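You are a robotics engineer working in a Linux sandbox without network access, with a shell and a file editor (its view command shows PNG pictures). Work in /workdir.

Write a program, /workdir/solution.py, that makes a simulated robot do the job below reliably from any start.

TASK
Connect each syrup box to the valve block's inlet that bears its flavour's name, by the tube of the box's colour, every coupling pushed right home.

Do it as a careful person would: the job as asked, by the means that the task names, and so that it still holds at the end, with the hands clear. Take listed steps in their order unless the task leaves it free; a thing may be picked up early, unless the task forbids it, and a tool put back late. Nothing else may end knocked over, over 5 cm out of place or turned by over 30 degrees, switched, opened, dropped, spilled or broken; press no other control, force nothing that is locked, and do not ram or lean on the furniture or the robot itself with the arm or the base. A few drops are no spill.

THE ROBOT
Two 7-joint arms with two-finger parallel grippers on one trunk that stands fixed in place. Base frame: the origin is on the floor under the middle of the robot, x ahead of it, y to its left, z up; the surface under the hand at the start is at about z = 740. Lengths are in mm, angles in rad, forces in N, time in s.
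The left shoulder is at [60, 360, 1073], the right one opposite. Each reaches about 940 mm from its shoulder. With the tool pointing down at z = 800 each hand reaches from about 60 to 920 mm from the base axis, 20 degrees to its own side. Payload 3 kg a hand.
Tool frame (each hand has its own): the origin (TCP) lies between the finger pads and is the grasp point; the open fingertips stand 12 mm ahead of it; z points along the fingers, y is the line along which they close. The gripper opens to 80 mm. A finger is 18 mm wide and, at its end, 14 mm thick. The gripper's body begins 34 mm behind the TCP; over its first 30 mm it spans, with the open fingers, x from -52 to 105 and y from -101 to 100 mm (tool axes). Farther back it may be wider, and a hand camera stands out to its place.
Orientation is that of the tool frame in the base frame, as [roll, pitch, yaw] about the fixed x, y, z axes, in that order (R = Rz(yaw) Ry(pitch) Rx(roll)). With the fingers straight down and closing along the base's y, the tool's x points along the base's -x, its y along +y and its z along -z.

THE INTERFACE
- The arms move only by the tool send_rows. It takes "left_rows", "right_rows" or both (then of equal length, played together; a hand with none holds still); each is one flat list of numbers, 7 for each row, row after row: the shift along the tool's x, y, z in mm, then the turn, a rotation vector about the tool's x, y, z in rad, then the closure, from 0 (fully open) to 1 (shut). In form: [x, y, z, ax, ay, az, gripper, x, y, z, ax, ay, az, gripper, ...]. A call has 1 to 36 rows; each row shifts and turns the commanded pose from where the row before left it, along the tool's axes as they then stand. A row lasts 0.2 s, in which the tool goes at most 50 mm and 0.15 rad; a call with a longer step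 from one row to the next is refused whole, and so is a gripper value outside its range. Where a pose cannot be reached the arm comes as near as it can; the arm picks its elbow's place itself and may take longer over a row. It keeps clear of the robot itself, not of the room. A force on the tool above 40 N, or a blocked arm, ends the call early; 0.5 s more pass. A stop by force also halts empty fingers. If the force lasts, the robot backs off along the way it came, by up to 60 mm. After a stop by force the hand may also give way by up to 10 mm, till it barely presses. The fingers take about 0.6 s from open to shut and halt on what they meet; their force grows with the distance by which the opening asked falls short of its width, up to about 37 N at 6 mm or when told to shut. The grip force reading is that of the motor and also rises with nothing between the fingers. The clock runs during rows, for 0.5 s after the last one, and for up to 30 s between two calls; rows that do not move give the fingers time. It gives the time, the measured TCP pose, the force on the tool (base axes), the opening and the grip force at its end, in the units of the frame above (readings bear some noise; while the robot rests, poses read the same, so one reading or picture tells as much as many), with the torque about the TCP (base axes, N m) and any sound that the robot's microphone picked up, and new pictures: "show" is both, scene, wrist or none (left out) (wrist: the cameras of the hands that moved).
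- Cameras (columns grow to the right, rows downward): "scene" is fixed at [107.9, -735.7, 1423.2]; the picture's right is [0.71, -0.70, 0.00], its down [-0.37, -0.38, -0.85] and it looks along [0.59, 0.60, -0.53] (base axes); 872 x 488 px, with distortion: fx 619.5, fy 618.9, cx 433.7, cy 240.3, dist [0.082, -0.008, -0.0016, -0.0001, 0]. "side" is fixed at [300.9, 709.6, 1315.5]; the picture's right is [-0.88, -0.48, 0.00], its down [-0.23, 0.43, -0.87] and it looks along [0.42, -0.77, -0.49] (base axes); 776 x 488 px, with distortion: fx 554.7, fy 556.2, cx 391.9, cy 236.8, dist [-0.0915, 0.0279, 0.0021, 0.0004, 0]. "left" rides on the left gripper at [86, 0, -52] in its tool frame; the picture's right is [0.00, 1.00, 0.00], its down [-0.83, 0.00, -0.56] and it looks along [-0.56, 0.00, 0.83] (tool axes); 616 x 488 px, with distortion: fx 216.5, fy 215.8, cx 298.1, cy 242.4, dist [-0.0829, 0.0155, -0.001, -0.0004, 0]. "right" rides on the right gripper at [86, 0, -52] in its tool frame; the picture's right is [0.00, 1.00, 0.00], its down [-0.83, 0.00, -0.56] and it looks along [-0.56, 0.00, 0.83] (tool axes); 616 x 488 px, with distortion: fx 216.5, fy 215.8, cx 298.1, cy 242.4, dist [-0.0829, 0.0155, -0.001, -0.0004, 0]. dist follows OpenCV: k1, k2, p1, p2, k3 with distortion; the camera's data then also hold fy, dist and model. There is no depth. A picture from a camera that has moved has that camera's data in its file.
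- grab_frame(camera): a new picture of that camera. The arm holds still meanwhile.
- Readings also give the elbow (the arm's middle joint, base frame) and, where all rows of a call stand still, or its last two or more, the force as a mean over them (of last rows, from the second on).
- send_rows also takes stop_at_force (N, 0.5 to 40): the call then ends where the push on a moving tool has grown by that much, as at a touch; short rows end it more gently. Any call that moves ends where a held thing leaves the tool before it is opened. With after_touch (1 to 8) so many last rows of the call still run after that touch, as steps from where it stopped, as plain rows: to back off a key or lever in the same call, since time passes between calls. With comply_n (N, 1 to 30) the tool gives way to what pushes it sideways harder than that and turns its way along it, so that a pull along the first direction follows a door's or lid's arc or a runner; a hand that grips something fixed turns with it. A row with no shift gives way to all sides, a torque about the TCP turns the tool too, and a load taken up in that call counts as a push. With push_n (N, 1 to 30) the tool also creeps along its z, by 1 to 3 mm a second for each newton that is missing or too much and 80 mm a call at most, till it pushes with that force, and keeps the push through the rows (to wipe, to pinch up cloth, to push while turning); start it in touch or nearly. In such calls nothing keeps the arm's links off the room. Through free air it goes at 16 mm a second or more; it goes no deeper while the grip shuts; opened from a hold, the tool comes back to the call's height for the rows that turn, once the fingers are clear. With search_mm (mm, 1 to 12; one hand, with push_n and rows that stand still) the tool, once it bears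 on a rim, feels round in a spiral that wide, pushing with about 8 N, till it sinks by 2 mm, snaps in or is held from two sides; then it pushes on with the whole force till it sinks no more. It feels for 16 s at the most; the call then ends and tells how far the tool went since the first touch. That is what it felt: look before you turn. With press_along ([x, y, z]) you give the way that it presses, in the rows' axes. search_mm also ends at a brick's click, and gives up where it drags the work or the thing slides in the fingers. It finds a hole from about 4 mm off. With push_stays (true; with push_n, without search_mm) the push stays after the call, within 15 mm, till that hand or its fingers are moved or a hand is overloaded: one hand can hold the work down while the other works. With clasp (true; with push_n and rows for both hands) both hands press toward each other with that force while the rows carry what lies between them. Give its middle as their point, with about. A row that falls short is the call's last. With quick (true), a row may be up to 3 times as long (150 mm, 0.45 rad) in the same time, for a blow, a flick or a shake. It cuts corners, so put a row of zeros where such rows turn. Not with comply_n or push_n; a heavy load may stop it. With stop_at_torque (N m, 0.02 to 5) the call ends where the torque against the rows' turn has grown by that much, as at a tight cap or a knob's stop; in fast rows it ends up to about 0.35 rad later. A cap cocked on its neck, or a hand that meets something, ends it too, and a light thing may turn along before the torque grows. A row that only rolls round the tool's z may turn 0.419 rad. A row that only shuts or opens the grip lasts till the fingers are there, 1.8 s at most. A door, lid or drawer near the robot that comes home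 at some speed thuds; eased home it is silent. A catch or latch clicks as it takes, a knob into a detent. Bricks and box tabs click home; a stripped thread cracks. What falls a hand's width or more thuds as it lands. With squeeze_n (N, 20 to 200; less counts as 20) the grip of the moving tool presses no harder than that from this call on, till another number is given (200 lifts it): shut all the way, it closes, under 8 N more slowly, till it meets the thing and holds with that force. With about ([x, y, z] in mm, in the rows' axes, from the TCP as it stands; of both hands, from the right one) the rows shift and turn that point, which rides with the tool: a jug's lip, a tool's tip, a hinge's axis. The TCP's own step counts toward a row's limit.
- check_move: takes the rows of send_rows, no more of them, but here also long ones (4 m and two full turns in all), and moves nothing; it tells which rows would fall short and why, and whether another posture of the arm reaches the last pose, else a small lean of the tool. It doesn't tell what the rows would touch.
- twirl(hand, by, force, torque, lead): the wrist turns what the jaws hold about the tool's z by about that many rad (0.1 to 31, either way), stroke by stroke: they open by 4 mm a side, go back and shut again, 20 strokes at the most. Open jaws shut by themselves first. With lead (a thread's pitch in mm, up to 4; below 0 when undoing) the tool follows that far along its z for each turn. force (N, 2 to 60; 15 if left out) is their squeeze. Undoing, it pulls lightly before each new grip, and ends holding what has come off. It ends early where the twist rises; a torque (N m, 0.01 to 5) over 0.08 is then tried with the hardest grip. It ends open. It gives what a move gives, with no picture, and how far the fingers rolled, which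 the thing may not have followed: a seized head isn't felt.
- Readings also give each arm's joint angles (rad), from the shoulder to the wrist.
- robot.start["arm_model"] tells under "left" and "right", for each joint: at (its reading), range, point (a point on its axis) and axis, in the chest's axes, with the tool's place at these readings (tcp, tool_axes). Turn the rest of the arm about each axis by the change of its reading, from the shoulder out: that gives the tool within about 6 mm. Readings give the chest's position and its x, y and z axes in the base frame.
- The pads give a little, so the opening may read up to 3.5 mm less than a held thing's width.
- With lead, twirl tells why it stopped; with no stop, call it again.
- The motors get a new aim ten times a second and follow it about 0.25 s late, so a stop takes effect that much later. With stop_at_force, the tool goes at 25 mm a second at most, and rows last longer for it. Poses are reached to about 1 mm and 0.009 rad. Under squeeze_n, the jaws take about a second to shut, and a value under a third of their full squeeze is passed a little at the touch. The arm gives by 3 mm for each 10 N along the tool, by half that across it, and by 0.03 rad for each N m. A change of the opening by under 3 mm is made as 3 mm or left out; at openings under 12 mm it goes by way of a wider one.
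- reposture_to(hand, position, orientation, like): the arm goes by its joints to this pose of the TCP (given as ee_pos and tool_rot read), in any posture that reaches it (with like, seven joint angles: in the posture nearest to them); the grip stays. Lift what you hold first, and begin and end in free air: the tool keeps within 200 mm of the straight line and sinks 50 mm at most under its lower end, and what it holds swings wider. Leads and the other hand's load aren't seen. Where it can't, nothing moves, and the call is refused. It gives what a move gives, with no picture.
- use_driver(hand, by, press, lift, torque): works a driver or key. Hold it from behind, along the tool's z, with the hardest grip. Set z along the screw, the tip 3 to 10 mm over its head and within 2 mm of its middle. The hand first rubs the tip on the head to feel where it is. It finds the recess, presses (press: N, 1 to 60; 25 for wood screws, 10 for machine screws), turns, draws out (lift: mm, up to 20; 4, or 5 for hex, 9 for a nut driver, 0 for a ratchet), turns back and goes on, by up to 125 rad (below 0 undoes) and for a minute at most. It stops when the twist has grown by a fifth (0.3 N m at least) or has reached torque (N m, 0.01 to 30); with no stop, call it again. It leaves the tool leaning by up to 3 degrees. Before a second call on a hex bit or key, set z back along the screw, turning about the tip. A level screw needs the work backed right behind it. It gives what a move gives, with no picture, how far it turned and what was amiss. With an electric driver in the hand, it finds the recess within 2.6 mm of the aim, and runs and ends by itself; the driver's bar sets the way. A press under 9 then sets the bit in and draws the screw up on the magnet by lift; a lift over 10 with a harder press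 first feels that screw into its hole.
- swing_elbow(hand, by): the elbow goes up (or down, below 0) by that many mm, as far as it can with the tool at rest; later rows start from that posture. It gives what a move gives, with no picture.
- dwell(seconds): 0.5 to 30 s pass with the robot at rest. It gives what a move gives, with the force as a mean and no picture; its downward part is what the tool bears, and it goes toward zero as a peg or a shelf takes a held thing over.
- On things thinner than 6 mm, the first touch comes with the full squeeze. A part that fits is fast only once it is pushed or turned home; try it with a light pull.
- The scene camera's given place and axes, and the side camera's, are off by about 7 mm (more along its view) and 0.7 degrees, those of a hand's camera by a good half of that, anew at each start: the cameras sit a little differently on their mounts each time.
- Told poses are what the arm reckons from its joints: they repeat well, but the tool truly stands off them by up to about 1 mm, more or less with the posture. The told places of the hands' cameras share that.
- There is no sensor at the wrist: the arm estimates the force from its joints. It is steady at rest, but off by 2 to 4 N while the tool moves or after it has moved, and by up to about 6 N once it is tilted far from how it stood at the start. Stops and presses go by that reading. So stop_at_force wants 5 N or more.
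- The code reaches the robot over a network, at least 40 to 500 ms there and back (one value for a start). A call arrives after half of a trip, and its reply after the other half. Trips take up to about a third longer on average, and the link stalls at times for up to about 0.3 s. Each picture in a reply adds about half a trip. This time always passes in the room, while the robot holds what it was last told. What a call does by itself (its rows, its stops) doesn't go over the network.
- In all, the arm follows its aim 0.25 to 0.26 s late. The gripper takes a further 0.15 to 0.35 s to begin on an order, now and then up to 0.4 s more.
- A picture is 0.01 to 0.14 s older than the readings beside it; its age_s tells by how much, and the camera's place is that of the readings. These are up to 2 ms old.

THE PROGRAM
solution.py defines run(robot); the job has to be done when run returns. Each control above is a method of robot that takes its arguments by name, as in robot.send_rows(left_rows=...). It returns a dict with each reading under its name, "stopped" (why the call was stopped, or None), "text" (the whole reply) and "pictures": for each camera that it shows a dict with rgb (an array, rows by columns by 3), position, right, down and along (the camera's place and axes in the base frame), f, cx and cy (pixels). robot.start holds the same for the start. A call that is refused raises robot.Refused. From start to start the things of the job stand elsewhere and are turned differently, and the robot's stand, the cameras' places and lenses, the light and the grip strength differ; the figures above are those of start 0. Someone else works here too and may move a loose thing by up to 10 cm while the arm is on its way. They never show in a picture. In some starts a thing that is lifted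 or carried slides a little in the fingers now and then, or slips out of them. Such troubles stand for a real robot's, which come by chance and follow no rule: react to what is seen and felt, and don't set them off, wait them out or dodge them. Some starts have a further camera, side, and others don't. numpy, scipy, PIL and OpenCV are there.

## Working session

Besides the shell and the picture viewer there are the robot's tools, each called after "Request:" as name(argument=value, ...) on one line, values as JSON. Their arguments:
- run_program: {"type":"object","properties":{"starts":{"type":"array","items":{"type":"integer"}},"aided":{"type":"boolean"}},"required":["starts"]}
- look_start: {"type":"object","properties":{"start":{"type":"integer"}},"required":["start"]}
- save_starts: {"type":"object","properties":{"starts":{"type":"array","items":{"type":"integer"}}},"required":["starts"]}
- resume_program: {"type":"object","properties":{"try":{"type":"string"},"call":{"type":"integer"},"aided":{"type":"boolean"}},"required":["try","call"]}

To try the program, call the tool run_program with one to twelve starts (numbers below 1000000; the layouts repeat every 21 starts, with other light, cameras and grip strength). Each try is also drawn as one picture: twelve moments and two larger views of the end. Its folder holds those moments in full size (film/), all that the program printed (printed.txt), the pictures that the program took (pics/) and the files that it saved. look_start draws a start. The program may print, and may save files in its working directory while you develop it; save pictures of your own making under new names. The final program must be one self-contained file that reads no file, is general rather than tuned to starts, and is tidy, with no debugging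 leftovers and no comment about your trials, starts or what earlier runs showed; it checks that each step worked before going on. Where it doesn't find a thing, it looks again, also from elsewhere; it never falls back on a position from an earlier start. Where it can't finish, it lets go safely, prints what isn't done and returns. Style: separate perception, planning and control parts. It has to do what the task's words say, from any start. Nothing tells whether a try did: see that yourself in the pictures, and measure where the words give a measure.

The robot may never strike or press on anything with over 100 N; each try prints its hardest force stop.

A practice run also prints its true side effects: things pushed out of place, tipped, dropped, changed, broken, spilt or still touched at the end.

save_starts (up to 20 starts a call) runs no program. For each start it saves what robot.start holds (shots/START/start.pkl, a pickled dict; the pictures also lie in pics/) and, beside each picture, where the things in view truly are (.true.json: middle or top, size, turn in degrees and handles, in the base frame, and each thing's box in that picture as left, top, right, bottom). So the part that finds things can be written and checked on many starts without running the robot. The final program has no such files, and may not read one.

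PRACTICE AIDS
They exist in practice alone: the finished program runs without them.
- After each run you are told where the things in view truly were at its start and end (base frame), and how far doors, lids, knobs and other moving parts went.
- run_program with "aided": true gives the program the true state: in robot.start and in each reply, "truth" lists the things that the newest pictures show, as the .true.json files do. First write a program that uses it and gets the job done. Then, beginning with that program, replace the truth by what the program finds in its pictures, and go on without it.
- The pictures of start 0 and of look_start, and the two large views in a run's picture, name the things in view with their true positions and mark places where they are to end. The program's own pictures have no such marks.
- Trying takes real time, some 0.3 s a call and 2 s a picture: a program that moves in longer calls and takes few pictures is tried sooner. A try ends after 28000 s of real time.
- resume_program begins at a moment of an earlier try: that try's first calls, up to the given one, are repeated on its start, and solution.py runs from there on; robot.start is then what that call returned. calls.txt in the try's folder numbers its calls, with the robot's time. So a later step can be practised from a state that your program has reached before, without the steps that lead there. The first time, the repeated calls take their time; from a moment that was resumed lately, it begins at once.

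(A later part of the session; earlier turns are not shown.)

```bash
cd /workdir && for s in 127 128 130 133 137 139 142 145; do echo "=== $s"; grep -E "TRUE pitch|held pitch|found|Looking again" runs/040_start$s/log.txt | cut -c1-200 | head -60; done
```

```text
=== 127
[230 607s]   TRUE pitch 4 0
[238 622s]   held pitch 3.7
[250 656s]     found 10.7 off [0.  2.2 0.9] 11.9/-6 12.9/-11 15.1/-9 17.5/-5! 17.5/-9 17.5/-3 True
[278 738s]   TRUE pitch 25 0
[285 754s]   held pitch 27.0
[285 754s] Looking again, since the coupling has turned in the fingers.
[327 870s]   TRUE pitch 4 0
[335 887s]   held pitch 7.3
[350 936s]     found 5.2 off [ 0.  -0.8 -5.8] 7.8/-4 10.9/-1 12.9/-7 14.2/-8 16.3/-10 18.5/-10! 18.5/-10 18.5/-3 True
[368 995s]   TRUE pitch 13 0
[384 1062s]   held pitch 18.3
[395 1102s]     found 6.8 off [ 0.  -0.4 -6.9] 7.4/-8 7.5/-7 7.7/-9 False
[398 1107s]   held pitch 10.8
[415 1162s]     found 6.5 off [ 0.  -1.1 -7. ] 7.1/-5 7.7/-9 7.8/-6 8.6/-10 10.9/-10 11.4/-11 11.9/-17 11.9/-13 12.5/-21 12.5/-19 12.6/-20 12.8/-23 False
[415 1162s] Looking again, since the coupling did not snap into the port.
[441 1259s]   TRUE pitch 13 0
[459 1329s]   held pitch 16.1
[470 1369s]     found 6.9 off [  0.   -0.2 -10.9] 7.2/-11 7.2/-8 7.2/-9 False
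[473 1375s]   held pitch 9.7
[493 1442s]     found 7.6 off [ 0.  -0.3 -7. ] 8.6/-6 8.8/-8 9.0/-10 9.5/-12 9.8/-12 10.1/-13 12.2/-11 13.0/-13 13.4/-19 13.6/-20 13.6/-19 13.6/-20 False
[493 1442s] Looking again, since the coupling did not snap into the port.
[519 1536s]   TRUE pitch 10 0
[535 1604s]   held pitch 13.6
[546 1644s]     found 5.5 off [ 0.  -0.9 -6.2] 5.8/-5 7.1/-5 7.4/-5 False
[549 1649s]   held pitch 8.4
[568 1706s]     found 7.1 off [ 0.   1.5 -4.1] 7.1/-6 7.6/-7 8.2/-11 8.7/-11 10.3/-9 11.5/-10 11.7/-17 11.7/-20 11.7/-16 11.8/-20 11.9/-19 12.2/-22 False
[568 1706s] Looking again, since the coupling did not snap into the port.
[593 1799s]   TRUE pitch 10 0
[611 1869s]   held pitch 12.5
[631 1936s]     found 6.8 off [ 0.  -0.5 -4.2] 7.1/-8 7.3/-8 8.3/-8 9.9/-5 10.8/-15 10.9/-16 11.0/-12 11.4/-20 11.5/-19 11.7/-19 11.9/-21 12.1/-17 False
[634 1942s]   held pitch 5.3
[646 1969s]     found 11.4 off [ 0.   0.2 -1.2] 12.2/-9 13.2/-8 13.6/-13 17.2/-5! 17.5/-9 17.5/-3 True
[653 1989s]   TRUE pitch 10 0
[663 2006s]   held pitch 11.8
[670 2034s]     found 7.4 off [ 0.   3.5 -3.8] False
[673 2040s]   held pitch 8.7
[693 2107s]     found 7.9 off [ 0.   1.7 -3.5] 8.5/-7 8.9/-6 10.7/-5 12.4/-7 12.6/-13 12.7/-15 12.9/-15 13.2/-16 14.1/-16 14.6/-18 15.7/-20 16.6/-18 False
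[693 2107s] Looking again, since the coupling did not snap into the port.
[732 2224s]   TRUE pitch 25 0
[743 2243s]   held pitch 29.1
[743 2243s] Looking again, since the coupling has turned in the fingers.
[783 2360s]   TRUE pitch 10 0
[791 2375s]   held pitch 11.7
[802 2406s]     found 3.7 off [ 0.  -1.9 -9. ] 4.3/-5 4.6/-7 4.8/-9 False
[805 2412s]   held pitch 10.7
[825 2476s]     found 6.0 off [ 0.  -2.4 -3.1] 7.1/-6 8.8/-3 10.6/-3 10.9/-12 11.5/-13 11.9/-14 12.4/-14 12.8/-17 13.4/-17 13.7/-19 17.6/-6! 17.6/-10 17.6/-2 True
[843 2536s]   TRUE pitch 13 0
[858 2604s]   held pitch 14.3
[876 2662s]     found 7.3 off [ 0.  -0.3 -6.9] 8.3/-7 10.6/-4 12.2/-5 13.3/-12 13.8/-12 14.6/-14 15.0/-12 16.7/-14 19.2/-12! 19.2/-12 19.2/0 True
[885 2691s]   TRUE pitch 16 0
[892 2705s]   held pitch 19.8
[903 2736s]     found 9.4 off [  0.   -0.8 -14.8] 7.3/-9 7.4/-10 7.4/-8 False
[906 2742s]   held pitch 7.1
[920 2783s]     found 11.7 off [0.  0.5 0.4] 12.2/-11 12.7/-10 13.5/-13 14.1/-13 14.9/-14 18.6/-10! 18.6/-10 18.6/-4 True
[938 2852s]   TRUE pitch 7 0
[953 2919s]   held pitch 14.3
[972 2981s]     found 6.7 off [ 0.  -1.5 -1.2] 7.9/-7 9.7/-4 11.7/-6 12.5/-15 13.0/-15 13.4/-15 13.9/-16 14.2/-16 14.7/-18 16.9/-16 18.9/-17! 18.9/-9 18.8/-3 True
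[981 3012s]   TRUE pitch 4 0
[988 3026s]   held pitch 6.6
[1001 3060s]     found 10.6 off [ 0.  -0.1 -1.6] 11.3/-8 12.1/-10 12.8/-13 13.4/-16 17.0/-8! 17.0/-9 17.0/-4 True
=== 128
[230 541s]   TRUE pitch 4 0
[239 556s]   held pitch 6.1
[249 580s]     found 11.4 off [ 0.  -0.8 -0.6] 12.1/-10 12.8/-10 16.2/-6! 16.2/-6 16.2/-2 True
[283 675s]   TRUE pitch 19 0
[292 691s]   held pitch 22.3
[306 739s]     found 11.9 off [  0.   -1.8 -14.4] 10.1/-14 10.5/-14 11.0/-14 11.9/-16 17.1/-1 23.8/2 False
[310 746s] Looking again, since the port is not where it was.
[350 858s]   TRUE pitch 13 0
[358 874s]   held pitch 17.2
[372 911s]     found 18.7 off [  0.   -6.8 -12.3] 18.7/-4 19.9/-14 20.2/-14 21.3/-15 21.7/-15 23.7/-14 False
[376 918s] Looking again, since the port is not where it was.
[415 1023s]   TRUE pitch 10 0
[424 1039s]   held pitch 16.2
[437 1084s]     found 19.7 off [ 0.  -5.2 -8.5] 20.1/-14 20.3/-11 21.1/-12 22.3/-12 23.6/-15 False
[441 1091s] Looking again, since the port is not where it was.
[478 1195s]   TRUE pitch 0 0
[484 1207s]   held pitch 5.2
[499 1259s]     found 17.1 off [ 0.  -4.2  0.3] 17.4/-10 17.7/-14 17.9/-12 18.8/-15 19.6/-14 20.7/-14 22.3/-15 24.4/-16 False
[503 1266s] Looking again, since the port is not where it was.
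[544 1373s]   TRUE pitch 10 0
[553 1389s]   held pitch 14.5
[561 1421s]     found 24.9 off [  0.    3.6 -14.3] False
[565 1428s] Looking again, since the port is not where it was.
[605 1530s]   TRUE pitch 0 -4
[614 1546s]   held pitch -0.1
[621 1580s]     found 21.2 off [ 0.  -4.6 -1.5] 21.8/-10 22.6/-13 23.3/-12 False
[625 1588s] Looking again, since the port is not where it was.
[648 1655s]   TRUE pitch 13 0
[666 1722s]   held pitch 18.5
[681 1777s]     found 14.7 off [  0.   1. -17.] 14.3/-14 14.7/-11 15.7/-13 16.6/-13 17.7/-16 18.5/-15 19.4/-13 21.8/-14 23.8/-15 False
[684 1782s] Looking again, since the port is not where it was.
[709 1864s]   TRUE pitch 4 0
[727 1930s]   held pitch 8.0
[741 1982s]     found 12.0 off [ 0.  -4.2 -2.5] 12.2/-12 12.4/-13 12.5/-15 12.7/-15 12.8/-16 13.0/-19 13.3/-19 13.8/-19 14.1/-19 False
[743 1986s] Looking again, since the port is not where it was.
[767 2068s]   TRUE pitch 16 0
[782 2131s]   held pitch 23.0
[790 2164s]     found 25.8 off [  0.   -4.4 -19.1] False
[794 2171s] Looking again, since the port is not where it was.
[847 2318s]   TRUE pitch 10 0
[861 2381s]   held pitch 13.7
[877 2436s]     found 11.2 off [ 0.   7.  -8.3] 11.6/-14 11.7/-14 11.7/-17 11.8/-17 11.9/-17 12.2/-17 12.7/-20 12.8/-18 13.5/-21 False
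[880 2441s] Looking again, since the port is not where it was.
[905 2520s]   TRUE pitch 13 0
[921 2584s]   held pitch 14.9
[930 2618s]     found 22.7 off [  0.   -4.9 -13.3] 23.1/-10 False
[934 2626s] Looking again, since the port is not where it was.
[960 2708s]   TRUE pitch 19 0
[977 2773s]   held pitch 21.8
[987 2810s]     found 22.2 off [  0.   -4.  -11.1] 22.7/-12 23.2/-14 False
[991 2817s] Looking again, since the port is not where it was.
[1030 2926s]   TRUE pitch 7 0
[1047 2992s]   held pitch 15.8
[1060 3042s]     found 15.0 off [ 0.  -6.1 -7.9] 15.8/-10 16.7/-12 17.3/-11 18.2/-11 20.0/-16 20.7/-13 22.7/-13 25.1/-11 False
[1062 3046s] Looking again, since the port is not where it was.
[1086 3130s]   TRUE pitch 25 0
[1099 3192s]   held pitch 15.5
[1107 3223s]     found 24.8 off [ 0.  -3.6 -6.8] False
[1111 3230s] Looking again, since the port is not where it was.
[1137 3316s]   TRUE pitch 10 0
=== 130
[241 633s]   TRUE pitch 4 0
[248 647s]   held pitch 6.8
[259 673s]     found 10.5 off [ 0.  -0.2 -0.3] 11.2/-9 11.9/-11 14.9/-7! 15.0/-10 14.9/-2 True
[289 758s]   TRUE pitch 10 0
[298 774s]   held pitch 10.6
[317 833s]     found 5.4 off [ 0.   1.1 -9.8] 7.2/-4 9.9/-0 10.8/-7 11.3/-13 12.0/-14 12.5/-13 13.3/-17 13.7/-17 14.0/-16 18.1/-11! 18.1/-9 18.1/-4 True
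[337 892s]   TRUE pitch 13 0
[355 959s]   held pitch 16.5
[373 1020s]     found 5.6 off [ 0.  -0.2 -2.3] 7.1/-2 11.2/-4 11.8/-9 12.1/-13 12.5/-15 12.8/-14 13.1/-18 13.5/-18 13.6/-18 13.9/-19 14.4/-21 False
[376 1025s]   held pitch 6.0
[387 1048s]     found 12.7 off [ 0.  -0.2 -1.4] 13.9/-9 14.4/-12 17.4/-3! 18.6/-9 18.6/-1 True
[396 1076s]   TRUE pitch 16 0
[403 1089s]   held pitch 18.0
[410 1117s]     found 7.6 off [ 0.   3.2 -5.3] False
[413 1122s]   held pitch 6.2
[422 1151s]     found 14.5 off [0.  1.9 1.2] 16.6/-7 17.1/-9 19.0/-10 21.6/-7! 21.6/-12 21.6/-1 True
[440 1216s]   TRUE pitch 10 0
[455 1281s]   held pitch 12.0
[472 1335s]     found 6.5 off [ 0.   0.7 -4.6] 7.4/-7 9.9/-3 11.2/-8 12.5/-13 13.0/-12 13.4/-16 13.9/-16 16.2/-8 18.0/-15! 17.9/-10 17.9/-3 True
[479 1354s]   TRUE pitch 10 0
[487 1368s]   held pitch 10.1
[497 1404s]     found 11.8 off [ 0.   0.6 -0.1] 12.4/-8 13.7/-11 15.9/-9 17.9/-10! 18.0/-10 17.9/-1 True
[517 1479s]   TRUE pitch 0 0
[534 1547s]   held pitch 5.8
[542 1564s]     found 9.9 off [ 0.  -0.6 -0.5] 10.8/-7 13.9/-4! 14.9/-8 14.9/-2 True
[549 1583s]   TRUE pitch 10 0
[556 1596s]   held pitch 12.0
[570 1639s]     found 10.2 off [0.  2.4 1.7] 10.8/-10 11.3/-10 12.0/-14 12.6/-14 13.1/-14 16.6/-9! 16.6/-10 16.6/-2 True
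[589 1720s]   TRUE pitch 0 0
[604 1785s]   held pitch 4.0
[614 1806s]     found 10.7 off [ 0.  -0.1 -0. ] 11.2/-9 11.7/-9 15.1/-5! 15.6/-9 15.6/-3 True
[623 1833s]   TRUE pitch 7 0
[630 1846s]   held pitch 10.7
[642 1877s]     found 11.5 off [ 0.   1.1 -1.1] 12.3/-10 12.8/-11 14.9/-8 17.3/-8! 17.3/-11 17.2/-3 True
=== 133
[234 570s]   TRUE pitch 7 0
[244 587s]   held pitch 10.5
[259 632s]     found 7.3 off [ 0.  -0.4 -3.3] 9.1/-5 12.5/-2 14.3/-8 15.5/-13 16.0/-9 19.8/-6! 19.8/-10 19.7/1 True
[279 692s]   TRUE pitch 4 0
[286 706s]   held pitch 10.3
[298 737s]     found 10.3 off [ 0.   1.1 -0.7] 11.5/-9 12.4/-12 13.0/-11 15.9/-7! 15.9/-8 15.9/-1 True
[316 792s]   TRUE pitch 13 0
[333 858s]   held pitch 15.5
[349 907s]     found 6.7 off [ 0.   2.4 -7.3] 7.6/-6 10.4/-1 13.1/-8 14.1/-9 15.0/-12 15.6/-15 18.2/-9! 18.2/-9 18.2/-1 True
[358 935s]   TRUE pitch 7 0
[367 950s]   held pitch 10.5
[378 978s]     found 5.8 off [ 0.   2.5 -6. ] 5.7/-5 6.7/-5 7.0/-8 False
[381 983s]   held pitch 8.9
[393 1021s]     found 12.2 off [ 0.   1.4 -1.4] 13.1/-6 14.2/-10 16.7/-9 18.7/-8! 18.7/-13 18.7/0 True
[411 1082s]   TRUE pitch 19 0
[427 1148s]   held pitch 21.9
[447 1211s]     found 8.1 off [  0.    0.5 -12.5] 8.1/-11 8.0/-9 7.9/-8 8.3/-13 8.6/-12 8.8/-15 9.1/-15 9.5/-16 9.8/-20 9.9/-16 10.4/-19 10.7/-21 False
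[450 1216s]   held pitch 17.9
[460 1254s]     found 11.2 off [  0.   -0.1 -11.9] 12.0/-4 16.2/-4 17.8/-9 False
[460 1254s] Looking again, since the coupling did not snap into the port.
[485 1347s]   TRUE pitch 13 0
[499 1409s]   held pitch 15.6
[514 1455s]     found 8.7 off [ 0.  -0.9 -3.2] 11.9/-3 14.1/-4 15.6/-13 16.0/-14 16.5/-14 19.3/-9! 19.3/-9 19.3/-3 True
[521 1474s]   TRUE pitch 13 0
[530 1488s]   held pitch 18.2
[537 1516s]     found 8.0 off [ 0.   5.3 -8.9] False
[541 1522s]   held pitch 16.2
[558 1578s]     found 8.8 off [  0.    1.8 -10.3] 9.1/-4 13.7/-3 14.7/-11 15.6/-14 16.1/-14 16.6/-16 16.9/-20 17.0/-16 17.4/-20 False
[558 1578s] Looking again, since the coupling did not snap into the port.
[582 1666s]   TRUE pitch 10 0
[589 1678s]   held pitch 14.6
[601 1719s]     found 9.0 off [ 0.   0.1 -3.7] 13.2/-1 15.4/-8 16.5/-14 18.6/-9 False
[604 1724s]   held pitch -2.8
[616 1767s]     found 15.7 off [ 0.  -3.5  5.5] 15.9/-12 16.7/-10 17.7/-14 18.2/-14 20.2/-9 22.4/-14! 22.4/-10 22.4/-2 True
[634 1834s]   TRUE pitch 0 0
[652 1900s]   held pitch 2.4
[662 1921s]     found 11.4 off [ 0.  -0.1  0.1] 12.1/-9 12.9/-12 15.9/-6! 16.2/-8 16.2/-2 True
[671 1947s]   TRUE pitch 0 0
[679 1961s]   held pitch 2.4
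[689 1985s]     found 10.6 off [0.  0.8 0.4] 11.6/-7 12.2/-13 12.8/-14 13.3/-14 16.9/-8! 16.8/-11 16.8/-2 True
[726 2101s]   TRUE pitch 0 0
[740 2164s]   held pitch 3.2
[751 2186s]     found 11.9 off [ 0.  -0.1  0.1] 13.2/-9 14.9/-10 17.7/-5! 17.7/-9 17.7/-2 True
[760 2212s]   TRUE pitch 13 0
[770 2227s]   held pitch 16.4
[788 2285s]     found 8.9 off [ 0.   1.4 -7. ] 9.1/-9 9.6/-13 10.2/-12 10.5/-16 10.7/-13 10.9/-18 12.1/-15 12.6/-18 13.2/-18 14.1/-19 False
[791 2290s]   held pitch 0.5
[805 2327s]     found 15.6 off [0.  2.2 5.1] 16.4/-8 17.0/-11 18.1/-12 18.7/-13 22.7/-4! 22.7/-9 22.7/-2 True
=== 137
[236 608s]   TRUE pitch 0 0
[245 625s]   held pitch 0.3
[256 648s]     found 11.7 off [ 0.  -0.8  1. ] 12.5/-9 13.2/-10 16.8/-8! 16.8/-8 16.8/-0 True
[268 681s]   TRUE pitch 10 0
[277 697s]   held pitch 14.2
[294 752s]     found 9.2 off [ 0.   0.4 -2.3] 12.6/-4 13.6/-9 14.0/-13 14.3/-14 15.1/-16 15.6/-18 16.1/-18 16.6/-20 20.6/-9! 20.6/-10 20.5/-0 True
[314 815s]   TRUE pitch 7 0
[329 881s]   held pitch 9.4
[345 925s]     found 10.2 off [ 0.  -0.1 -2.6] 11.4/-11 11.9/-13 12.5/-14 12.9/-13 13.5/-14 14.2/-18 17.9/-5! 18.0/-10 18.0/-3 True
[352 947s]   TRUE pitch 19 0
[359 960s]   held pitch 21.4
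[377 1022s]     found 12.2 off [  0.    1.2 -15. ] 10.2/-7 11.3/-11 11.8/-12 12.0/-14 13.4/-13 14.2/-18 14.6/-16 15.4/-18 15.9/-19 16.5/-20 False
[380 1027s]   held pitch -3.4
[393 1068s]     found 17.8 off [0.  2.6 4.3] 18.2/-9 19.1/-12 19.7/-12 20.2/-16 20.7/-15 24.7/-5 False
[393 1068s] Looking again, since the coupling did not snap into the port.
[432 1185s]   TRUE pitch 0 0
[442 1202s]   held pitch 4.0
[453 1226s]     found 15.1 off [ 0.   1.6 -0.2] 15.8/-8 17.2/-11 20.4/-3! 21.6/-9 21.6/0 True
[471 1288s]   TRUE pitch 25 0
[487 1356s]   held pitch 27.7
[487 1356s] Looking again, since the coupling has turned in the fingers.
[513 1455s]   TRUE pitch 0 0
[531 1524s]   held pitch 5.1
[543 1551s]     found 12.1 off [ 0.  -0.7  0.4] 13.3/-9 13.8/-13 14.1/-12 17.5/-4! 18.2/-10 18.2/-3 True
[552 1578s]   TRUE pitch 0 0
[559 1591s]   held pitch 2.4
[572 1620s]     found 11.6 off [ 0.  -0.1 -0.2] 12.3/-11 12.8/-12 13.2/-14 13.8/-14 16.6/-7! 16.6/-7 16.6/-2 True
[590 1691s]   TRUE pitch 13 0
[605 1757s]   held pitch 17.1
[622 1814s]     found 9.5 off [ 0.   1.2 -3.8] 13.5/-2 13.8/-12 14.1/-14 14.4/-15 14.8/-16 15.1/-15 15.6/-21 16.1/-19 16.4/-21 False
[625 1819s]   held pitch 4.3
[636 1842s]     found 14.5 off [ 0.   0.6 -0.7] 15.8/-10 16.3/-9 19.0/-7! 19.0/-7 19.0/-3 True
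[645 1871s]   TRUE pitch 13 0
[655 1888s]   held pitch 14.6
[672 1946s]     found 8.5 off [ 0.  -0.  -1.4] 9.1/-10 11.4/-4 12.8/-9 13.4/-15 13.8/-15 14.2/-16 14.7/-18 15.0/-17 15.6/-20 16.8/-17 False
[675 1951s]   held pitch -0.9
[687 1977s]     found 14.3 off [0.  1.2 0.5] 15.2/-8 16.1/-11 18.8/-9 20.5/-8! 20.5/-9 20.5/-4 True
[705 2054s]   TRUE pitch 10 0
[720 2119s]   held pitch 15.8
[740 2186s]     found 7.7 off [  0.   -0.4 -11.8] 7.8/-6 8.3/-10 8.3/-6 9.2/-12 9.5/-12 9.8/-13 10.9/-16 11.6/-16 12.0/-16 12.5/-19 13.0/-17 13.4/-19 False
[743 2191s]   held pitch 9.7
[761 2244s]     found 9.2 off [ 0.  -1.2 -5.1] 10.0/-6 13.2/-5 13.7/-11 13.9/-15 14.1/-15 14.5/-17 14.8/-15 15.1/-19 15.5/-22 16.1/-21 False
[761 2244s] Looking again, since the coupling did not snap into the port.
[786 2352s]   TRUE pitch 10 0
[802 2420s]   held pitch 16.5
[819 2477s]     found 10.6 off [ 0.   1.3 -5.6] 11.5/-10 12.2/-14 12.4/-11 13.8/-18 14.4/-11 15.1/-19 15.5/-19 15.8/-15 16.3/-21 False
[823 2484s]   held pitch 6.4
[837 2532s]     found 7.3 off [ 0.  -2.2 -3.4] 9.0/-3 12.8/-3 13.7/-12 14.3/-10 15.5/-15 17.3/-8 False
[837 2532s] Looking again, since the coupling did not snap into the port.
[862 2642s]   TRUE pitch 0 0
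[879 2709s]   held pitch 6.7
[890 2736s]     found 11.1 off [0.  0.5 0.5] 12.3/-6 14.4/-9 17.2/-6! 17.2/-9 17.2/-2 True
[899 2763s]   TRUE pitch 13 0
[909 2779s]   held pitch 14.6
[926 2836s]     found 8.6 off [ 0.   1.3 -3.9] 9.5/-4 13.9/-3 15.0/-11 15.6/-14 15.8/-16 16.3/-15 16.9/-16 17.5/-20 18.5/-14 False
[930 2843s]   held pitch 0.5
[940 2865s]     found 14.1 off [ 0.  -0.5  0. ] 15.1/-10 15.5/-8 19.8/-3! 19.9/-11 19.9/-2 True
=== 139
[226 615s]   TRUE pitch 16 0
[236 634s]   held pitch 18.6
[251 693s]     found 9.4 off [  0.   -1.7 -13.4] 9.1/-9 9.5/-13 9.8/-16 9.9/-15 10.1/-18 10.1/-15 10.6/-18 11.2/-19 11.5/-18 12.1/-20 False
[255 701s]   held pitch 17.0
[272 761s]     found 11.9 off [  0.   -0.1 -11.8] 9.5/-13 9.7/-17 9.8/-16 9.8/-17 9.9/-17 10.1/-18 10.3/-19 10.8/-19 14.6/-9 False
[272 761s] Looking again, since the coupling did not snap into the port.
[351 978s]   TRUE pitch 19 0
[361 997s]   held pitch 23.8
[373 1038s]     found 10.3 off [  0.    2.2 -13.2] 10.3/-4 11.7/-10 13.0/-8 16.9/-4 18.8/-11 False
[379 1050s]   held pitch 5.0
[392 1084s]     found 10.9 off [ 0.  -0.5 -1.7] 11.2/-11 12.0/-11 13.0/-12 14.8/-12 16.8/-9 19.0/-12 False
[392 1084s] Looking again, since the coupling did not snap into the port.
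[421 1182s]   TRUE pitch 13 0
[428 1196s]   held pitch 16.8
[440 1241s]     found 10.9 off [ 0.  -3.5 -9.1] 11.9/-5 14.3/-6 16.7/-10 18.6/-10 False
[444 1249s] Looking again, since the port is not where it was.
[473 1340s]   TRUE pitch 25 0
[483 1358s]   held pitch 26.7
[483 1358s] Looking again, since the coupling has turned in the fingers.
[508 1440s]   TRUE pitch 0 0
[515 1454s]   held pitch 3.2
[531 1486s]     found 11.1 off [ 0.  -0.8  0.8] 11.1/-6 11.0/-3 11.7/-10 12.3/-3 12.5/-5 13.2/-6 13.4/-6 13.5/-3 13.6/-3 False
[535 1493s]   held pitch 1.0
[551 1522s]     found 9.9 off [ 0.  -0.8  2.1] 10.2/-0 10.5/-0 11.1/-1 10.9/1 11.6/-1 11.6/-1 11.8/-1 12.1/-0 12.2/-0 False
[551 1522s] Looking again, since the coupling did not snap into the port.
[580 1615s]   TRUE pitch 0 0
[591 1636s]   held pitch 5.8
[607 1668s]     found 10.3 off [ 0.  -2.4  1.5] 10.3/-2 10.3/-5 10.4/-2 10.5/-2 10.5/-0 10.9/-3 11.3/-2 12.4/-1 12.4/-4 False
[611 1676s]   held pitch 1.8
[626 1710s]     found 9.5 off [0.  0.6 3. ] 9.3/-2 9.5/1 10.0/-0 10.1/2 10.3/0 10.2/-1 10.6/0 10.9/-1 11.6/-0 False
[626 1710s] Looking again, since the coupling did not snap into the port.
[661 1818s]   TRUE pitch 19 0
[677 1888s]   held pitch 22.6
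[694 1948s]     found 12.3 off [  0.   -0.1 -14.9] 11.2/-10 14.3/-2 14.7/-14 15.1/-18 15.4/-14 15.7/-17 16.1/-20 16.7/-21 17.1/-21 False
[698 1956s]   held pitch 5.7
[711 2000s]     found 11.4 off [ 0.   0.1 -0.7] 11.9/-9 12.9/-13 13.4/-14 15.5/-8 17.4/-14! 17.4/-9 17.4/-2 True
[720 2030s]   TRUE pitch 16 0
[727 2045s]   held pitch 19.4
[747 2115s]     found 8.4 off [  0.    1.8 -15.6] 8.1/-9 8.2/-7 8.5/-11 8.8/-10 9.2/-14 9.7/-14 10.9/-14 11.3/-15 11.7/-19 12.2/-17 12.7/-18 14.2/-19 False
[750 2120s]   held pitch 4.4
[766 2167s]     found 14.4 off [ 0.   0.  -0.9] 14.6/-13 14.8/-14 15.2/-14 15.6/-15 16.1/-15 16.7/-17 17.2/-16 21.5/-9! 21.5/-9 21.5/-2 True
[785 2238s]   TRUE pitch 16 0
[802 2310s]   held pitch 20.1
[819 2370s]     found 13.0 off [  0.    1.  -15.3] 11.7/-11 13.5/-11 14.1/-14 14.4/-13 14.8/-16 15.2/-19 15.4/-19 15.5/-21 15.7/-21 False
[823 2378s]   held pitch 6.2
[839 2424s]     found 12.5 off [ 0.  -1.  -1.3] 12.7/-10 13.0/-15 12.9/-10 13.8/-17 14.2/-15 14.7/-19 15.1/-18 15.5/-18 16.8/-18 False
[839 2424s] Looking again, since the coupling did not snap into the port.
[864 2523s]   TRUE pitch 16 0
[878 2589s]   held pitch 19.9
[886 2626s]     found 8.6 off [  0.   -1.1 -15.5] 6.1/-12 6.0/-8 6.0/-10 False
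[889 2632s]   held pitch 21.9
[900 2668s]     found 10.5 off [  0.   -2.5 -13.3] 7.2/-7 7.4/-10 7.4/-7 False
[900 2668s] Looking again, since the coupling did not snap into the port.
[926 2768s]   TRUE pitch 10 0
[941 2835s]   held pitch 14.4
[955 2881s]     found 8.8 off [ 0.  -0.8 -2.8] 10.3/-5 10.6/-11 11.1/-12 11.8/-13 12.3/-15 12.9/-16 13.4/-15 17.2/-10! 17.2/-10 17.1/0 True
[962 2901s]   TRUE pitch 10 0
[972 2920s]   held pitch 14.7
[991 2985s]     found 5.2 off [ 0.  -1.3 -6.6] 6.5/-2 9.7/-2 10.9/-8 11.2/-14 11.5/-14 11.8/-16 12.1/-18 12.4/-16 12.6/-20 13.0/-18 13.9/-20 False
[994 2992s]   held pitch 6.1
=== 142
[256 674s]   TRUE pitch 16 0
[263 689s]   held pitch 16.3
[279 750s]     found 8.8 off [ 0.  -1.3 -5.6] 8.9/-6 9.5/-6 9.9/-13 10.3/-12 10.8/-13 12.0/-13 13.2/-12 14.0/-17 14.4/-15 15.6/-22 15.7/-17 False
[283 757s]   held pitch 7.8
[300 812s]     found 8.7 off [ 0.  -0.9 -3.2] 9.3/-7 11.1/-6 14.2/-5 15.0/-11 15.8/-17 16.3/-13 17.2/-16 20.2/-9! 20.3/-8 20.3/-2 True
[328 888s]   TRUE pitch 10 0
[334 901s]   held pitch 13.5
[354 966s]     found 5.2 off [ 0.   0.8 -1.9] 6.8/-4 8.8/-5 10.6/-2 11.0/-8 11.5/-15 11.8/-16 12.0/-13 12.7/-18 13.1/-15 13.8/-19 14.6/-17 18.3/-12! 18.3/-9 18.3/-1 True
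[372 1024s]   TRUE pitch 19 0
[387 1090s]   held pitch 24.5
[387 1090s] Looking again, since the coupling has turned in the fingers.
[428 1224s]   TRUE pitch 7 0
[446 1294s]   held pitch 10.7
[463 1345s]     found 9.0 off [ 0.   0.6 -2.2] 9.1/-8 9.4/-10 9.7/-11 10.2/-16 10.9/-16 11.3/-13 11.6/-17 12.1/-18 16.2/-9! 16.2/-12 16.1/-1 True
[472 1375s]   TRUE pitch 16 0
[481 1392s]   held pitch 17.6
[500 1456s]     found 7.8 off [ 0.   1.5 -4.5] 8.6/-5 9.5/-9 9.9/-12 10.3/-11 11.6/-12 13.7/-8 14.2/-18 14.4/-17 14.7/-17 15.3/-18 16.8/-19 False
[504 1464s]   held pitch -1.7
[514 1494s]     found 12.9 off [0.  0.3 2.7] 13.3/-10 14.0/-10 14.6/-12 17.7/-9! 17.7/-9 17.6/-3 True
[532 1556s]   TRUE pitch 10 0
[550 1626s]   held pitch 15.7
[563 1673s]     found 5.1 off [ 0.  -1.3 -5.2] 7.2/-2 9.8/1 11.1/-5 12.4/-11 13.4/-11 13.8/-15 16.7/-8! 16.7/-8 16.7/-4 True
[570 1694s]   TRUE pitch 0 0
[577 1708s]   held pitch 3.2
[588 1732s]     found 10.2 off [ 0.  -0.3 -0. ] 11.1/-8 11.8/-11 14.5/-7! 14.8/-9 14.8/1 True
[625 1846s]   TRUE pitch 13 0
[639 1912s]   held pitch 15.5
[650 1950s]     found 9.6 off [  0.    0.7 -12.5] 7.4/-6 7.8/-10 7.7/-7 False
[653 1955s]   held pitch 9.5
[666 1992s]     found 12.7 off [0.  0.8 0.7] 13.5/-8 14.2/-13 14.7/-12 15.6/-11 19.2/-6! 19.4/-8 19.4/-2 True
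[673 2012s]   TRUE pitch 0 0
[681 2028s]   held pitch 4.2
[693 2055s]     found 9.8 off [ 0.  -0.3 -0.4] 10.8/-8 11.6/-11 14.0/-7 15.9/-12! 15.9/-10 15.9/-3 True
[712 2134s]   TRUE pitch 13 0
[728 2203s]   held pitch 14.0
[743 2252s]     found 7.2 off [ 0.  -0.4 -3.7] 7.8/-7 10.0/1 12.5/-6 13.7/-9 14.5/-14 17.3/-6! 17.4/-9 17.4/-3 True
[752 2280s]   TRUE pitch 13 0
[762 2298s]   held pitch 17.7
[770 2335s]     found 9.3 off [  0.    1.3 -12.9] 7.2/-11 7.3/-10 7.2/-8 False
[773 2340s]   held pitch 9.0
[790 2392s]     found 13.5 off [0.  3.4 4.4] 13.8/-10 14.3/-14 14.5/-14 14.9/-12 15.8/-16 16.2/-16 18.0/-13 20.7/-12! 20.7/-12 20.6/-2 True
=== 145
[222 562s]   TRUE pitch 13 0
[231 579s]   held pitch 14.1
[247 631s]     found 8.6 off [  0.    2.6 -15.1] 11.4/-9 11.9/-13 12.5/-14 13.0/-16 13.3/-16 14.2/-13 18.4/-6! 18.4/-11 18.3/0 True
[288 736s]   TRUE pitch 13 0
[294 749s]   held pitch 12.4
[314 815s]     found 6.8 off [  0.   -0.2 -10. ] 7.3/-3 8.0/-11 8.0/-10 8.2/-11 8.5/-15 8.7/-10 9.2/-19 9.3/-15 9.6/-18 9.8/-18 10.2/-24 10.4/-19 False
[317 820s]   held pitch 11.3
[331 873s]     found 10.9 off [ 0.  -1.8 -8.2] 11.5/-11 12.0/-17 11.9/-11 12.3/-19 12.7/-16 12.9/-21 13.0/-16 13.5/-21 13.9/-19 False
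[331 873s] Looking again, since the coupling did not snap into the port.
[369 980s]   TRUE pitch 19 0
[378 997s]   held pitch 20.2
[392 1052s]     found 16.0 off [  0.   -3.  -16.4] 14.2/-7 15.2/-11 15.7/-12 18.6/-7 19.2/-16 19.3/-17 19.4/-20 19.6/-19 20.0/-22 False
[396 1061s] Looking again, since the port is not where it was.
[436 1170s]   TRUE pitch 0 0
[442 1183s]   held pitch 6.0
[458 1232s]     found 12.6 off [ 0.  -2.8  0.7] 15.1/-5 16.5/-7 16.8/-15 17.0/-12 17.5/-15 18.2/-18 18.6/-18 19.3/-20 19.8/-18 False
[462 1240s] Looking again, since the port is not where it was.
[499 1339s]   TRUE pitch 10 0
[507 1354s]   held pitch 15.0
[524 1413s]     found 14.4 off [  0.   -4.6 -12.7] 16.0/-8 16.4/-15 16.7/-15 17.4/-13 18.6/-15 19.2/-17 20.1/-17 21.4/-17 22.5/-15 False
[528 1420s] Looking again, since the port is not where it was.
[568 1525s]   TRUE pitch 13 0
[577 1542s]   held pitch 17.7
[586 1573s]     found 23.6 off [  0.   -9.5 -12.9] 24.0/-4 False
[590 1581s] Looking again, since the port is not where it was.
[627 1682s]   TRUE pitch 0 0
[634 1696s]   held pitch 4.0
[648 1745s]     found 20.1 off [ 0.  -2.9  5.2] 20.8/-11 20.9/-13 21.1/-15 21.3/-16 21.9/-15 23.5/-15 False
[652 1753s] Looking again, since the port is not where it was.
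[674 1822s]   TRUE pitch 4 0
[689 1886s]   held pitch 6.8
[705 1942s]     found 10.9 off [ 0.  -5.7 -1.6] 10.9/-9 11.0/-13 11.0/-19 11.1/-15 11.2/-18 11.3/-18 11.3/-21 11.4/-21 11.4/-21 False
[707 1946s] Looking again, since the port is not where it was.
[746 2062s]   TRUE pitch 10 0
[761 2128s]   held pitch 13.1
[778 2187s]     found 13.9 off [  0.   -1.4 -13.6] 13.8/-14 14.2/-12 15.0/-12 16.2/-12 17.4/-16 18.0/-17 18.6/-16 19.6/-19 20.7/-18 False
[781 2193s] Looking again, since the port is not where it was.
[806 2278s]   TRUE pitch 13 0
[821 2344s]   held pitch 15.4
[838 2402s]     found 14.0 off [  0.   -4.7 -13.4] 13.5/-9 14.3/-16 14.4/-12 15.7/-15 16.2/-14 16.9/-15 18.2/-17 19.3/-17 21.4/-15 False
[840 2406s] Looking again, since the port is not where it was.
[865 2490s]   TRUE pitch 19 0
[880 2556s]   held pitch 22.2
[887 2592s]     found 19.6 off [  0.   -1.5 -22. ] 20.9/-7 23.2/-8 False
[889 2596s] Looking again, since the port is not where it was.
[931 2716s]   TRUE pitch 16 0
[949 2785s]   held pitch 18.0
[965 2841s]     found 16.0 off [  0.    0.8 -17.5] 15.4/-13 15.6/-14 16.1/-14 16.9/-13 18.5/-14 19.7/-15 21.7/-12 23.7/-14 False
[968 2847s] Looking again, since the port is not where it was.
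[993 2932s]   TRUE pitch 10 0
[1012 3004s]   held pitch 14.6
[1026 3053s]     found 15.8 off [  0.   -5.1 -15. ] 16.0/-12 16.5/-11 18.0/-11 19.2/-12 21.5/-14 23.6/-10 False
[1028 3057s] Looking again, since the port is not where it was.
[1052 3140s]   TRUE pitch 16 0
[1069 3208s]   held pitch 22.7
[1078 3244s]     found 22.7 off [  0.   -7.6 -19.9] 23.5/-10 False
```

```bash
cd /workdir && cat src/c_ports.py && cat src/i_eyes.py
```

```text
# ---------------------------------------------------------------------------------------------
# Perception: the ports of the boxes and of the valve block
# ---------------------------------------------------------------------------------------------

BOX_TURNS = rad([0, 18, -18, 34, -34])


@dataclass(eq=False)
class Port:
    centre: np.ndarray          # the middle of the hole, on the face
    on_box: bool
    heading: float = 0.0        # the way in which a coupling goes in
    plugged: bool = False

    @property
    def way_in(self):
        return level(self.heading)


def circle(radii, count, heading=0.0):
    """Offsets on an upright face, as an array of angles by radii by 3."""
    angles = np.arange(count) * 2 * np.pi / count
    spokes = np.cos(angles)[:, None] * across(heading) + np.sin(angles)[:, None] * UP
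    return spokes[:, None, :] * np.asarray(radii, float)[None, :, None]


def spot_discs(view, port_z, x_range, y_range):
    """Rough places of dark discs of a port's size, at a port's height, in one view."""
    xs, ys = np.arange(*x_range, 2.0), np.arange(*y_range, 2.0)
    grid = np.stack([*np.meshgrid(xs, ys, indexing="ij"), np.full((len(xs), len(ys)), port_z)], -1)
    points = grid[:, :, None, None, :] + circle([8.0, 10.5, 20.5], 12)
    shades = view.sample(points, grey(view.rgb))
    contrast = np.sort(shades[..., 2] - shades[..., :2].max(-1), axis=-1)
    score = np.where(view.sees(points[..., 2, :]).all(-1), contrast[..., 1], 0.0)
    score = ndimage.gaussian_filter(score, 1.0)
    peaks = (score == ndimage.maximum_filter(score, (21, 13))) & (score > 0.06)
    return list(grid[peaks])


def fit_disc(view, guess, heading, on_box):
    """The pixel of a port's middle, from the outline of its ring or disc; None if not there."""
    radius = RING_RADIUS if on_box else INLET_RADIUS
    count, centre = 48, np.array(guess, float)
    angles = np.arange(count) * 2 * np.pi / count
    model = np.column_stack([np.cos(angles), np.sin(angles), np.ones(count),
                             np.cos(2 * angles), np.sin(2 * angles)])
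    for reach in (5.0, 4.0, 3.0, 3.0):
        radii = radius + np.arange(-reach, reach + 0.1, 0.25)
        points = centre + circle(radii, count, heading)
        shades = np.log(view.sample(points) + 8.0)
        slope = ndimage.gaussian_filter1d(shades, 2.5, axis=1, order=1, mode="nearest")
        slope = slope[np.arange(count), :, shades.min(1).argmin(-1)] if on_box else slope.mean(-1)
        best = slope.argmax(1)
        near = np.abs(np.arange(len(radii)) - best[:, None]) <= 4
        weight = np.maximum(slope - 0.5 * slope.max(1, keepdims=True), 0) * near + 1e-12
        edge = (weight * radii).sum(1) / weight.sum(1)
        usable = view.sees(points[:, -1]) & (slope.max(1) > 0.004)
        if usable.mean() < 0.8:
            return None
        trust = usable.astype(float)
        for _ in range(5):
            fit = np.linalg.lstsq(model * trust[:, None], edge * trust, rcond=None)[0]
            miss = edge - model @ fit
            trust = usable / np.sqrt(1 + (miss / 0.4) ** 2)
        centre = centre + fit[0] * across(heading) + fit[1] * UP
    round_enough = (usable & (np.abs(miss) < 0.6)).mean() > 0.72 and np.hypot(*fit[3:]) < 2.5
    if not round_enough or abs(fit[2] - radius) > 0.14 * radius or np.hypot(*fit[:2]) > 0.5:
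        return None
    return view.project(centre), centre


def is_ringed(view, centre):
    """Whether a disc is more coloured toward its rim, as a box's port is."""
    inner, rim = np.log(np.median(view.sample(centre + circle([8.5, 15.3], 24)), axis=0) + 8.0)
    return np.ptp(rim - inner) > 0.35


def find_ports(views, port_z):
    """Rough ports from all views, from left to right."""
    groups = []
    for view in views:
        eye = view.pose()[0]
        for spot in spot_discs(view, port_z, (eye[0] + 100, eye[0] + 350), (eye[1] - 250, eye[1] + 250)):
            on_box = bool(is_ringed(view, spot))
            fits = (fit_disc(view, spot, heading, on_box) for heading in (BOX_TURNS if on_box else [0.0]))
            found = next(filter(None, fits), None)
            if found is None:
                continue
            place = eye + (found[1] - eye) * (port_z - eye[2]) / (found[1][2] - eye[2])
            for kind, places in groups:
                if kind == on_box and (np.abs(places[0] - place)[:2] < (35, 40 if on_box else 20)).all():
                    places.append(place)
                    break
            else:
                groups.append((on_box, [place]))
    ports = [Port(np.median(places, axis=0), kind) for kind, places in groups]
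    return sorted(ports, key=lambda port: -port.centre[1])


def sightings(views, port):
    """The (view, pixel) pairs in which a port is found near where it is expected."""
    pairs = []
    for view in views:
        if unit(port.centre - view.pose()[0]) @ port.way_in > 0.45 and view.distance(port.centre) < 400:
            found = fit_disc(view, port.centre, port.heading, port.on_box)
            if found is not None:
                pairs.append((view, found[0]))
    return pairs


def settle_ports(views, ports):
    """The ports that three views or more show, each of them once, from left to right."""
    kept = []
    for port in ports:
        if port.on_box and len(sightings(views, port)) < 4:
            port.heading = max(BOX_TURNS, key=lambda heading: len(sightings(views, Port(port.centre, True, heading))))
    for count, port in sorted(((len(sightings(views, port)), port) for port in ports), key=lambda pair: -pair[0]):
        if count > 2 and all(np.linalg.norm(port.centre - other.centre) > 30 for other in kept):
            kept.append(port)
    return sorted(kept, key=lambda port: -port.centre[1])


def calibrate(views, ports, mounts):
    """Adjusts the cameras' mount errors and the ports' places together. Gives the pixel error.

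    The unknowns are six for each mount, three for each port, and three for each view's own shift.
    """
    hands = sorted(mounts)
    seen = [(view, pixel, np.r_[6 * hands.index(view.hand) + np.arange(6), 12 + 3 * i + np.arange(3),
                                12 + 3 * (len(ports) + views.index(view)) + np.arange(3)])
            for i, port in enumerate(ports) for view, pixel in sightings(views, port)]
    expected = np.r_[np.zeros(12), np.ravel([port.centre for port in ports]), np.zeros(3 * len(views))]
    spread = np.r_[[4, 4, 4, 0.008, 0.008, 0.008] * 2, [30] * 3 * len(ports), [0.35] * 3 * len(views)]
    heights = np.eye(len(expected))[14:12 + 3 * len(ports):3]
    evenness = (heights - heights.mean(0)) / 0.3
    x = np.r_[np.ravel([mounts[hand] for hand in hands]), expected[12:]]
    for tolerance in (20.0, 4.0, 1.5, 0.8, 0.5, 0.4, 0.4):
        rows, misses, errors = [np.diag(1 / spread), evenness], [(x - expected) / spread, evenness @ x], []
        for view, pixel, index in seen:
            nudges = 1e-3 * spread[index]
            trials = np.array([view.project(t[6:9] - t[9:], t[:6]) for t in [x[index], *(x[index] + np.diag(nudges))]])
            errors.append(np.linalg.norm(trials[0] - pixel))
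            weight = 5.0 / np.sqrt(1 + (errors[-1] / tolerance) ** 4)
            rows.append(np.zeros((2, len(x))))
            rows[-1][:, index] = weight * (trials[1:] - trials[0]).T / nudges
            misses.append(weight * (trials[0] - pixel))
        x = x - spread * np.linalg.lstsq(np.vstack(rows) * spread, np.concatenate(misses), rcond=None)[0]
    for i, hand in enumerate(hands):
        mounts[hand] = x[6 * i:6 * i + 6]
    for i, port in enumerate(ports):
        port.centre = x[12 + 3 * i:15 + 3 * i]
    return float(np.median(errors)) if errors else np.inf


def triangulate(pairs, guess):
    """The point that fits (view, pixel) pairs, and its largest miss in pixels."""
    fit = least_squares(lambda point: np.concatenate([view.project(point) - pixel for view, pixel in pairs]), guess)
    return fit.x, float(np.abs(fit.fun).max())


def at_height(view, pixel, guess):
    """The point at the height of guess that a pixel shows."""
    fit = least_squares(lambda xy: view.project([*xy, guess[2]]) - pixel, guess[:2])
    return np.array([*fit.x, guess[2]])


def facing_views(views, port, least):
    return [view for view in views if view.distance(port.centre) < 380
            and unit(port.centre - view.pose()[0]) @ port.way_in > least]


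def face_heading(views, port):
    """The heading of a box's front: the one at which its print looks alike from all views."""
    views = facing_views(views, port, 0.4)
    shades = [grey(view.rgb) for view in views]

    def likeness(heading, step):
        grid = face_grid(port.centre, heading, np.arange(-48.0, 49, step), np.arange(20.0, 144, step))
        prints = np.array([view.sample(grid, shade) for view, shade in zip(views, shades)])
        prints = ndimage.gaussian_filter(prints, (0, 1, 1)) - ndimage.gaussian_filter(prints, (0, 4, 4))
        masks = np.array([ndimage.minimum_filter(view.sees(grid), 7).ravel() for view in views], float)
        prints = prints.reshape(masks.shape) * masks
        power = prints ** 2 @ masks.T
        return np.triu(masks @ masks.T * (prints @ prints.T) / np.sqrt(power * power.T + 1e-9), 1).sum()

    best = port.heading
    for span, turn, step in ((44, 4.0, 2.0), (3, 0.5, 1.0)):
        best = max(best + rad(np.arange(-span, span + 0.1, turn)), key=lambda heading: likeness(heading, step))
    return float(best)


def line_up(inlets):
    """Gives the inlets the heading of the face in which they stand side by side."""
    places = np.array([inlet.centre for inlet in inlets])
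    slope = np.polyfit(places[:, 1], places[:, 0], 1)[0]
    for inlet in inlets:
        inlet.heading = -float(np.arctan(slope))

# ---------------------------------------------------------------------------------------------
# Control: moving about and looking
# ---------------------------------------------------------------------------------------------

class Crew:
    """Both arms, and what they have seen. One arm works at a time while the other is parked."""

    def __init__(self, robot):
        self.robot, self.mounts = robot, {}
        self.arms = {side: Arm(robot, hand, self.mounts) for hand, side in SIDE.items()}
        self.scene = None

    def way_to(self, arm, pose, height=95.0):
        return route(self.scene, arm.pose, pose, height) if self.scene else [raised(arm.pose, pose[0][2]), pose]

    def park(self, arm):
        """Takes an empty hand out of the way. An arm that has wound itself up is unwound, high over the table."""
        goal = parking_pose(arm.side)
        if not arm.is_at(goal, 15.0, 0.1):
            arm.move(self.way_to(arm, goal, 230.0), 48.0, 0.14)
        if arm.pose[0][2] > goal[0][2] - 60 and (arm.twist > 0.45 or not arm.is_at(goal, 25.0, 0.1)):
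            arm.straighten(goal)
        if np.linalg.norm(arm.pose[0] - goal[0]) > 25:
            raise Mishap(f"the {arm.hand} arm did not get out of the way")

    def call_on(self, side):
        self.park(self.arms[-side])
        return self.arms[side]

    def look(self, arm, pose):
        return tint(arm.look(self.way_to(arm, pose)), self.scene.palette, self.scene.table_z)

    def look_on(self, arm, pose):
        return self.look(arm, backed_off(self.scene, within_reach(arm.side, pose)))

    def survey(self):
        """Finds the boxes, the inlets and which belongs to which, and calibrates the hands' cameras."""
        port_z, views = ROUGH_TABLE_Z + PORT_HEIGHT, []
        self.mounts.update((hand, np.zeros(6)) for hand in SIDE)
        for side in (-1, 1):
            arm = self.call_on(side)
            views += [arm.look([pose]) for pose in first_looks(side)]
        for offset in ((0, 0, 0), (-25, 30, 15), (-50, -30, -10)):
            ports = find_ports(views, port_z)
            for side in (1, -1):
                arm = self.call_on(side)
                poses = survey_looks(ports, side) if ports else first_looks(side)
                views += [arm.look([shifted(pose, offset)]) for pose in poses]
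            self.scene = read_scene(views, port_z, self.mounts)
            if self.scene:
                return
        raise Mishap("the boxes and their inlets were not made out")

    def scan(self):
        """Looks the whole table over: how the tubes lie, and whether a box has been moved."""
        views = []
        for side in sorted(self.arms, key=lambda side: self.arms[side].is_at(parking_pose(side), 15.0, 0.1)):
            arm = self.call_on(side)
            if arm.twist > 0.7:
                self.park(arm)
            views += [self.look_on(arm, pose) for pose in table_looks(self.scene, side)]
        note_courses(self.scene, views)
        note_ends(self.scene, views)
        print("scan", *(f"{t.colour}{'~' * (t.course is not None)}{[o.colour for o in t.covers] or ''}:" + "/".join("%d,%d" % tuple(e.centre[:2]) for e in t.ends) for t in self.scene.tubes if t.open_ports))  #D
        for tube in self.scene.tubes:
            if not tube.box.plugged and has_moved(views, tube.box):
                arm = self.call_on(tube.side)
                if not place_box(self.scene, [self.look_on(arm, pose) for pose in box_looks(tube.box.centre)], tube):
                    print(f"The port of box {tube.colour + 1} from the left is not in sight.")
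                print("   box looked for", tube.colour, tube.box)  #D

    def inspect(self, arm, end):
        """A close look at the coupling that was at or near a place; None if there is none."""
        if arm.twist > 0.7:
            self.park(arm)
        for _ in range(2):
            poses = close_looks(self.scene, end.centre)
            poses = poses if arm.pose[0][1] > end.centre[1] else poses[::-1]
            views = [self.look_on(arm, pose) for pose in poses]
            span = end.centre[1] + np.array([-230, 230])
            found = loose_couplings(self.scene, views, end.colour, span)
            if not found:
                return None
            coupling = min(found, key=lambda other: np.linalg.norm(other.centre - end.centre))
            if abs(coupling.centre[1] - end.centre[1]) < 70:
                break
            end = coupling
        grid = self.scene.plan_grid(span, 8.0)
        others = [other for colour in range(len(self.scene.palette))
                  for other in spot_couplings(views, colour, grid, self.scene.clearance(grid) > 0)
                  if np.linalg.norm(other.centre - coupling.centre) > 12 or colour != coupling.colour]
        return Sight(coupling, views, others)
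```

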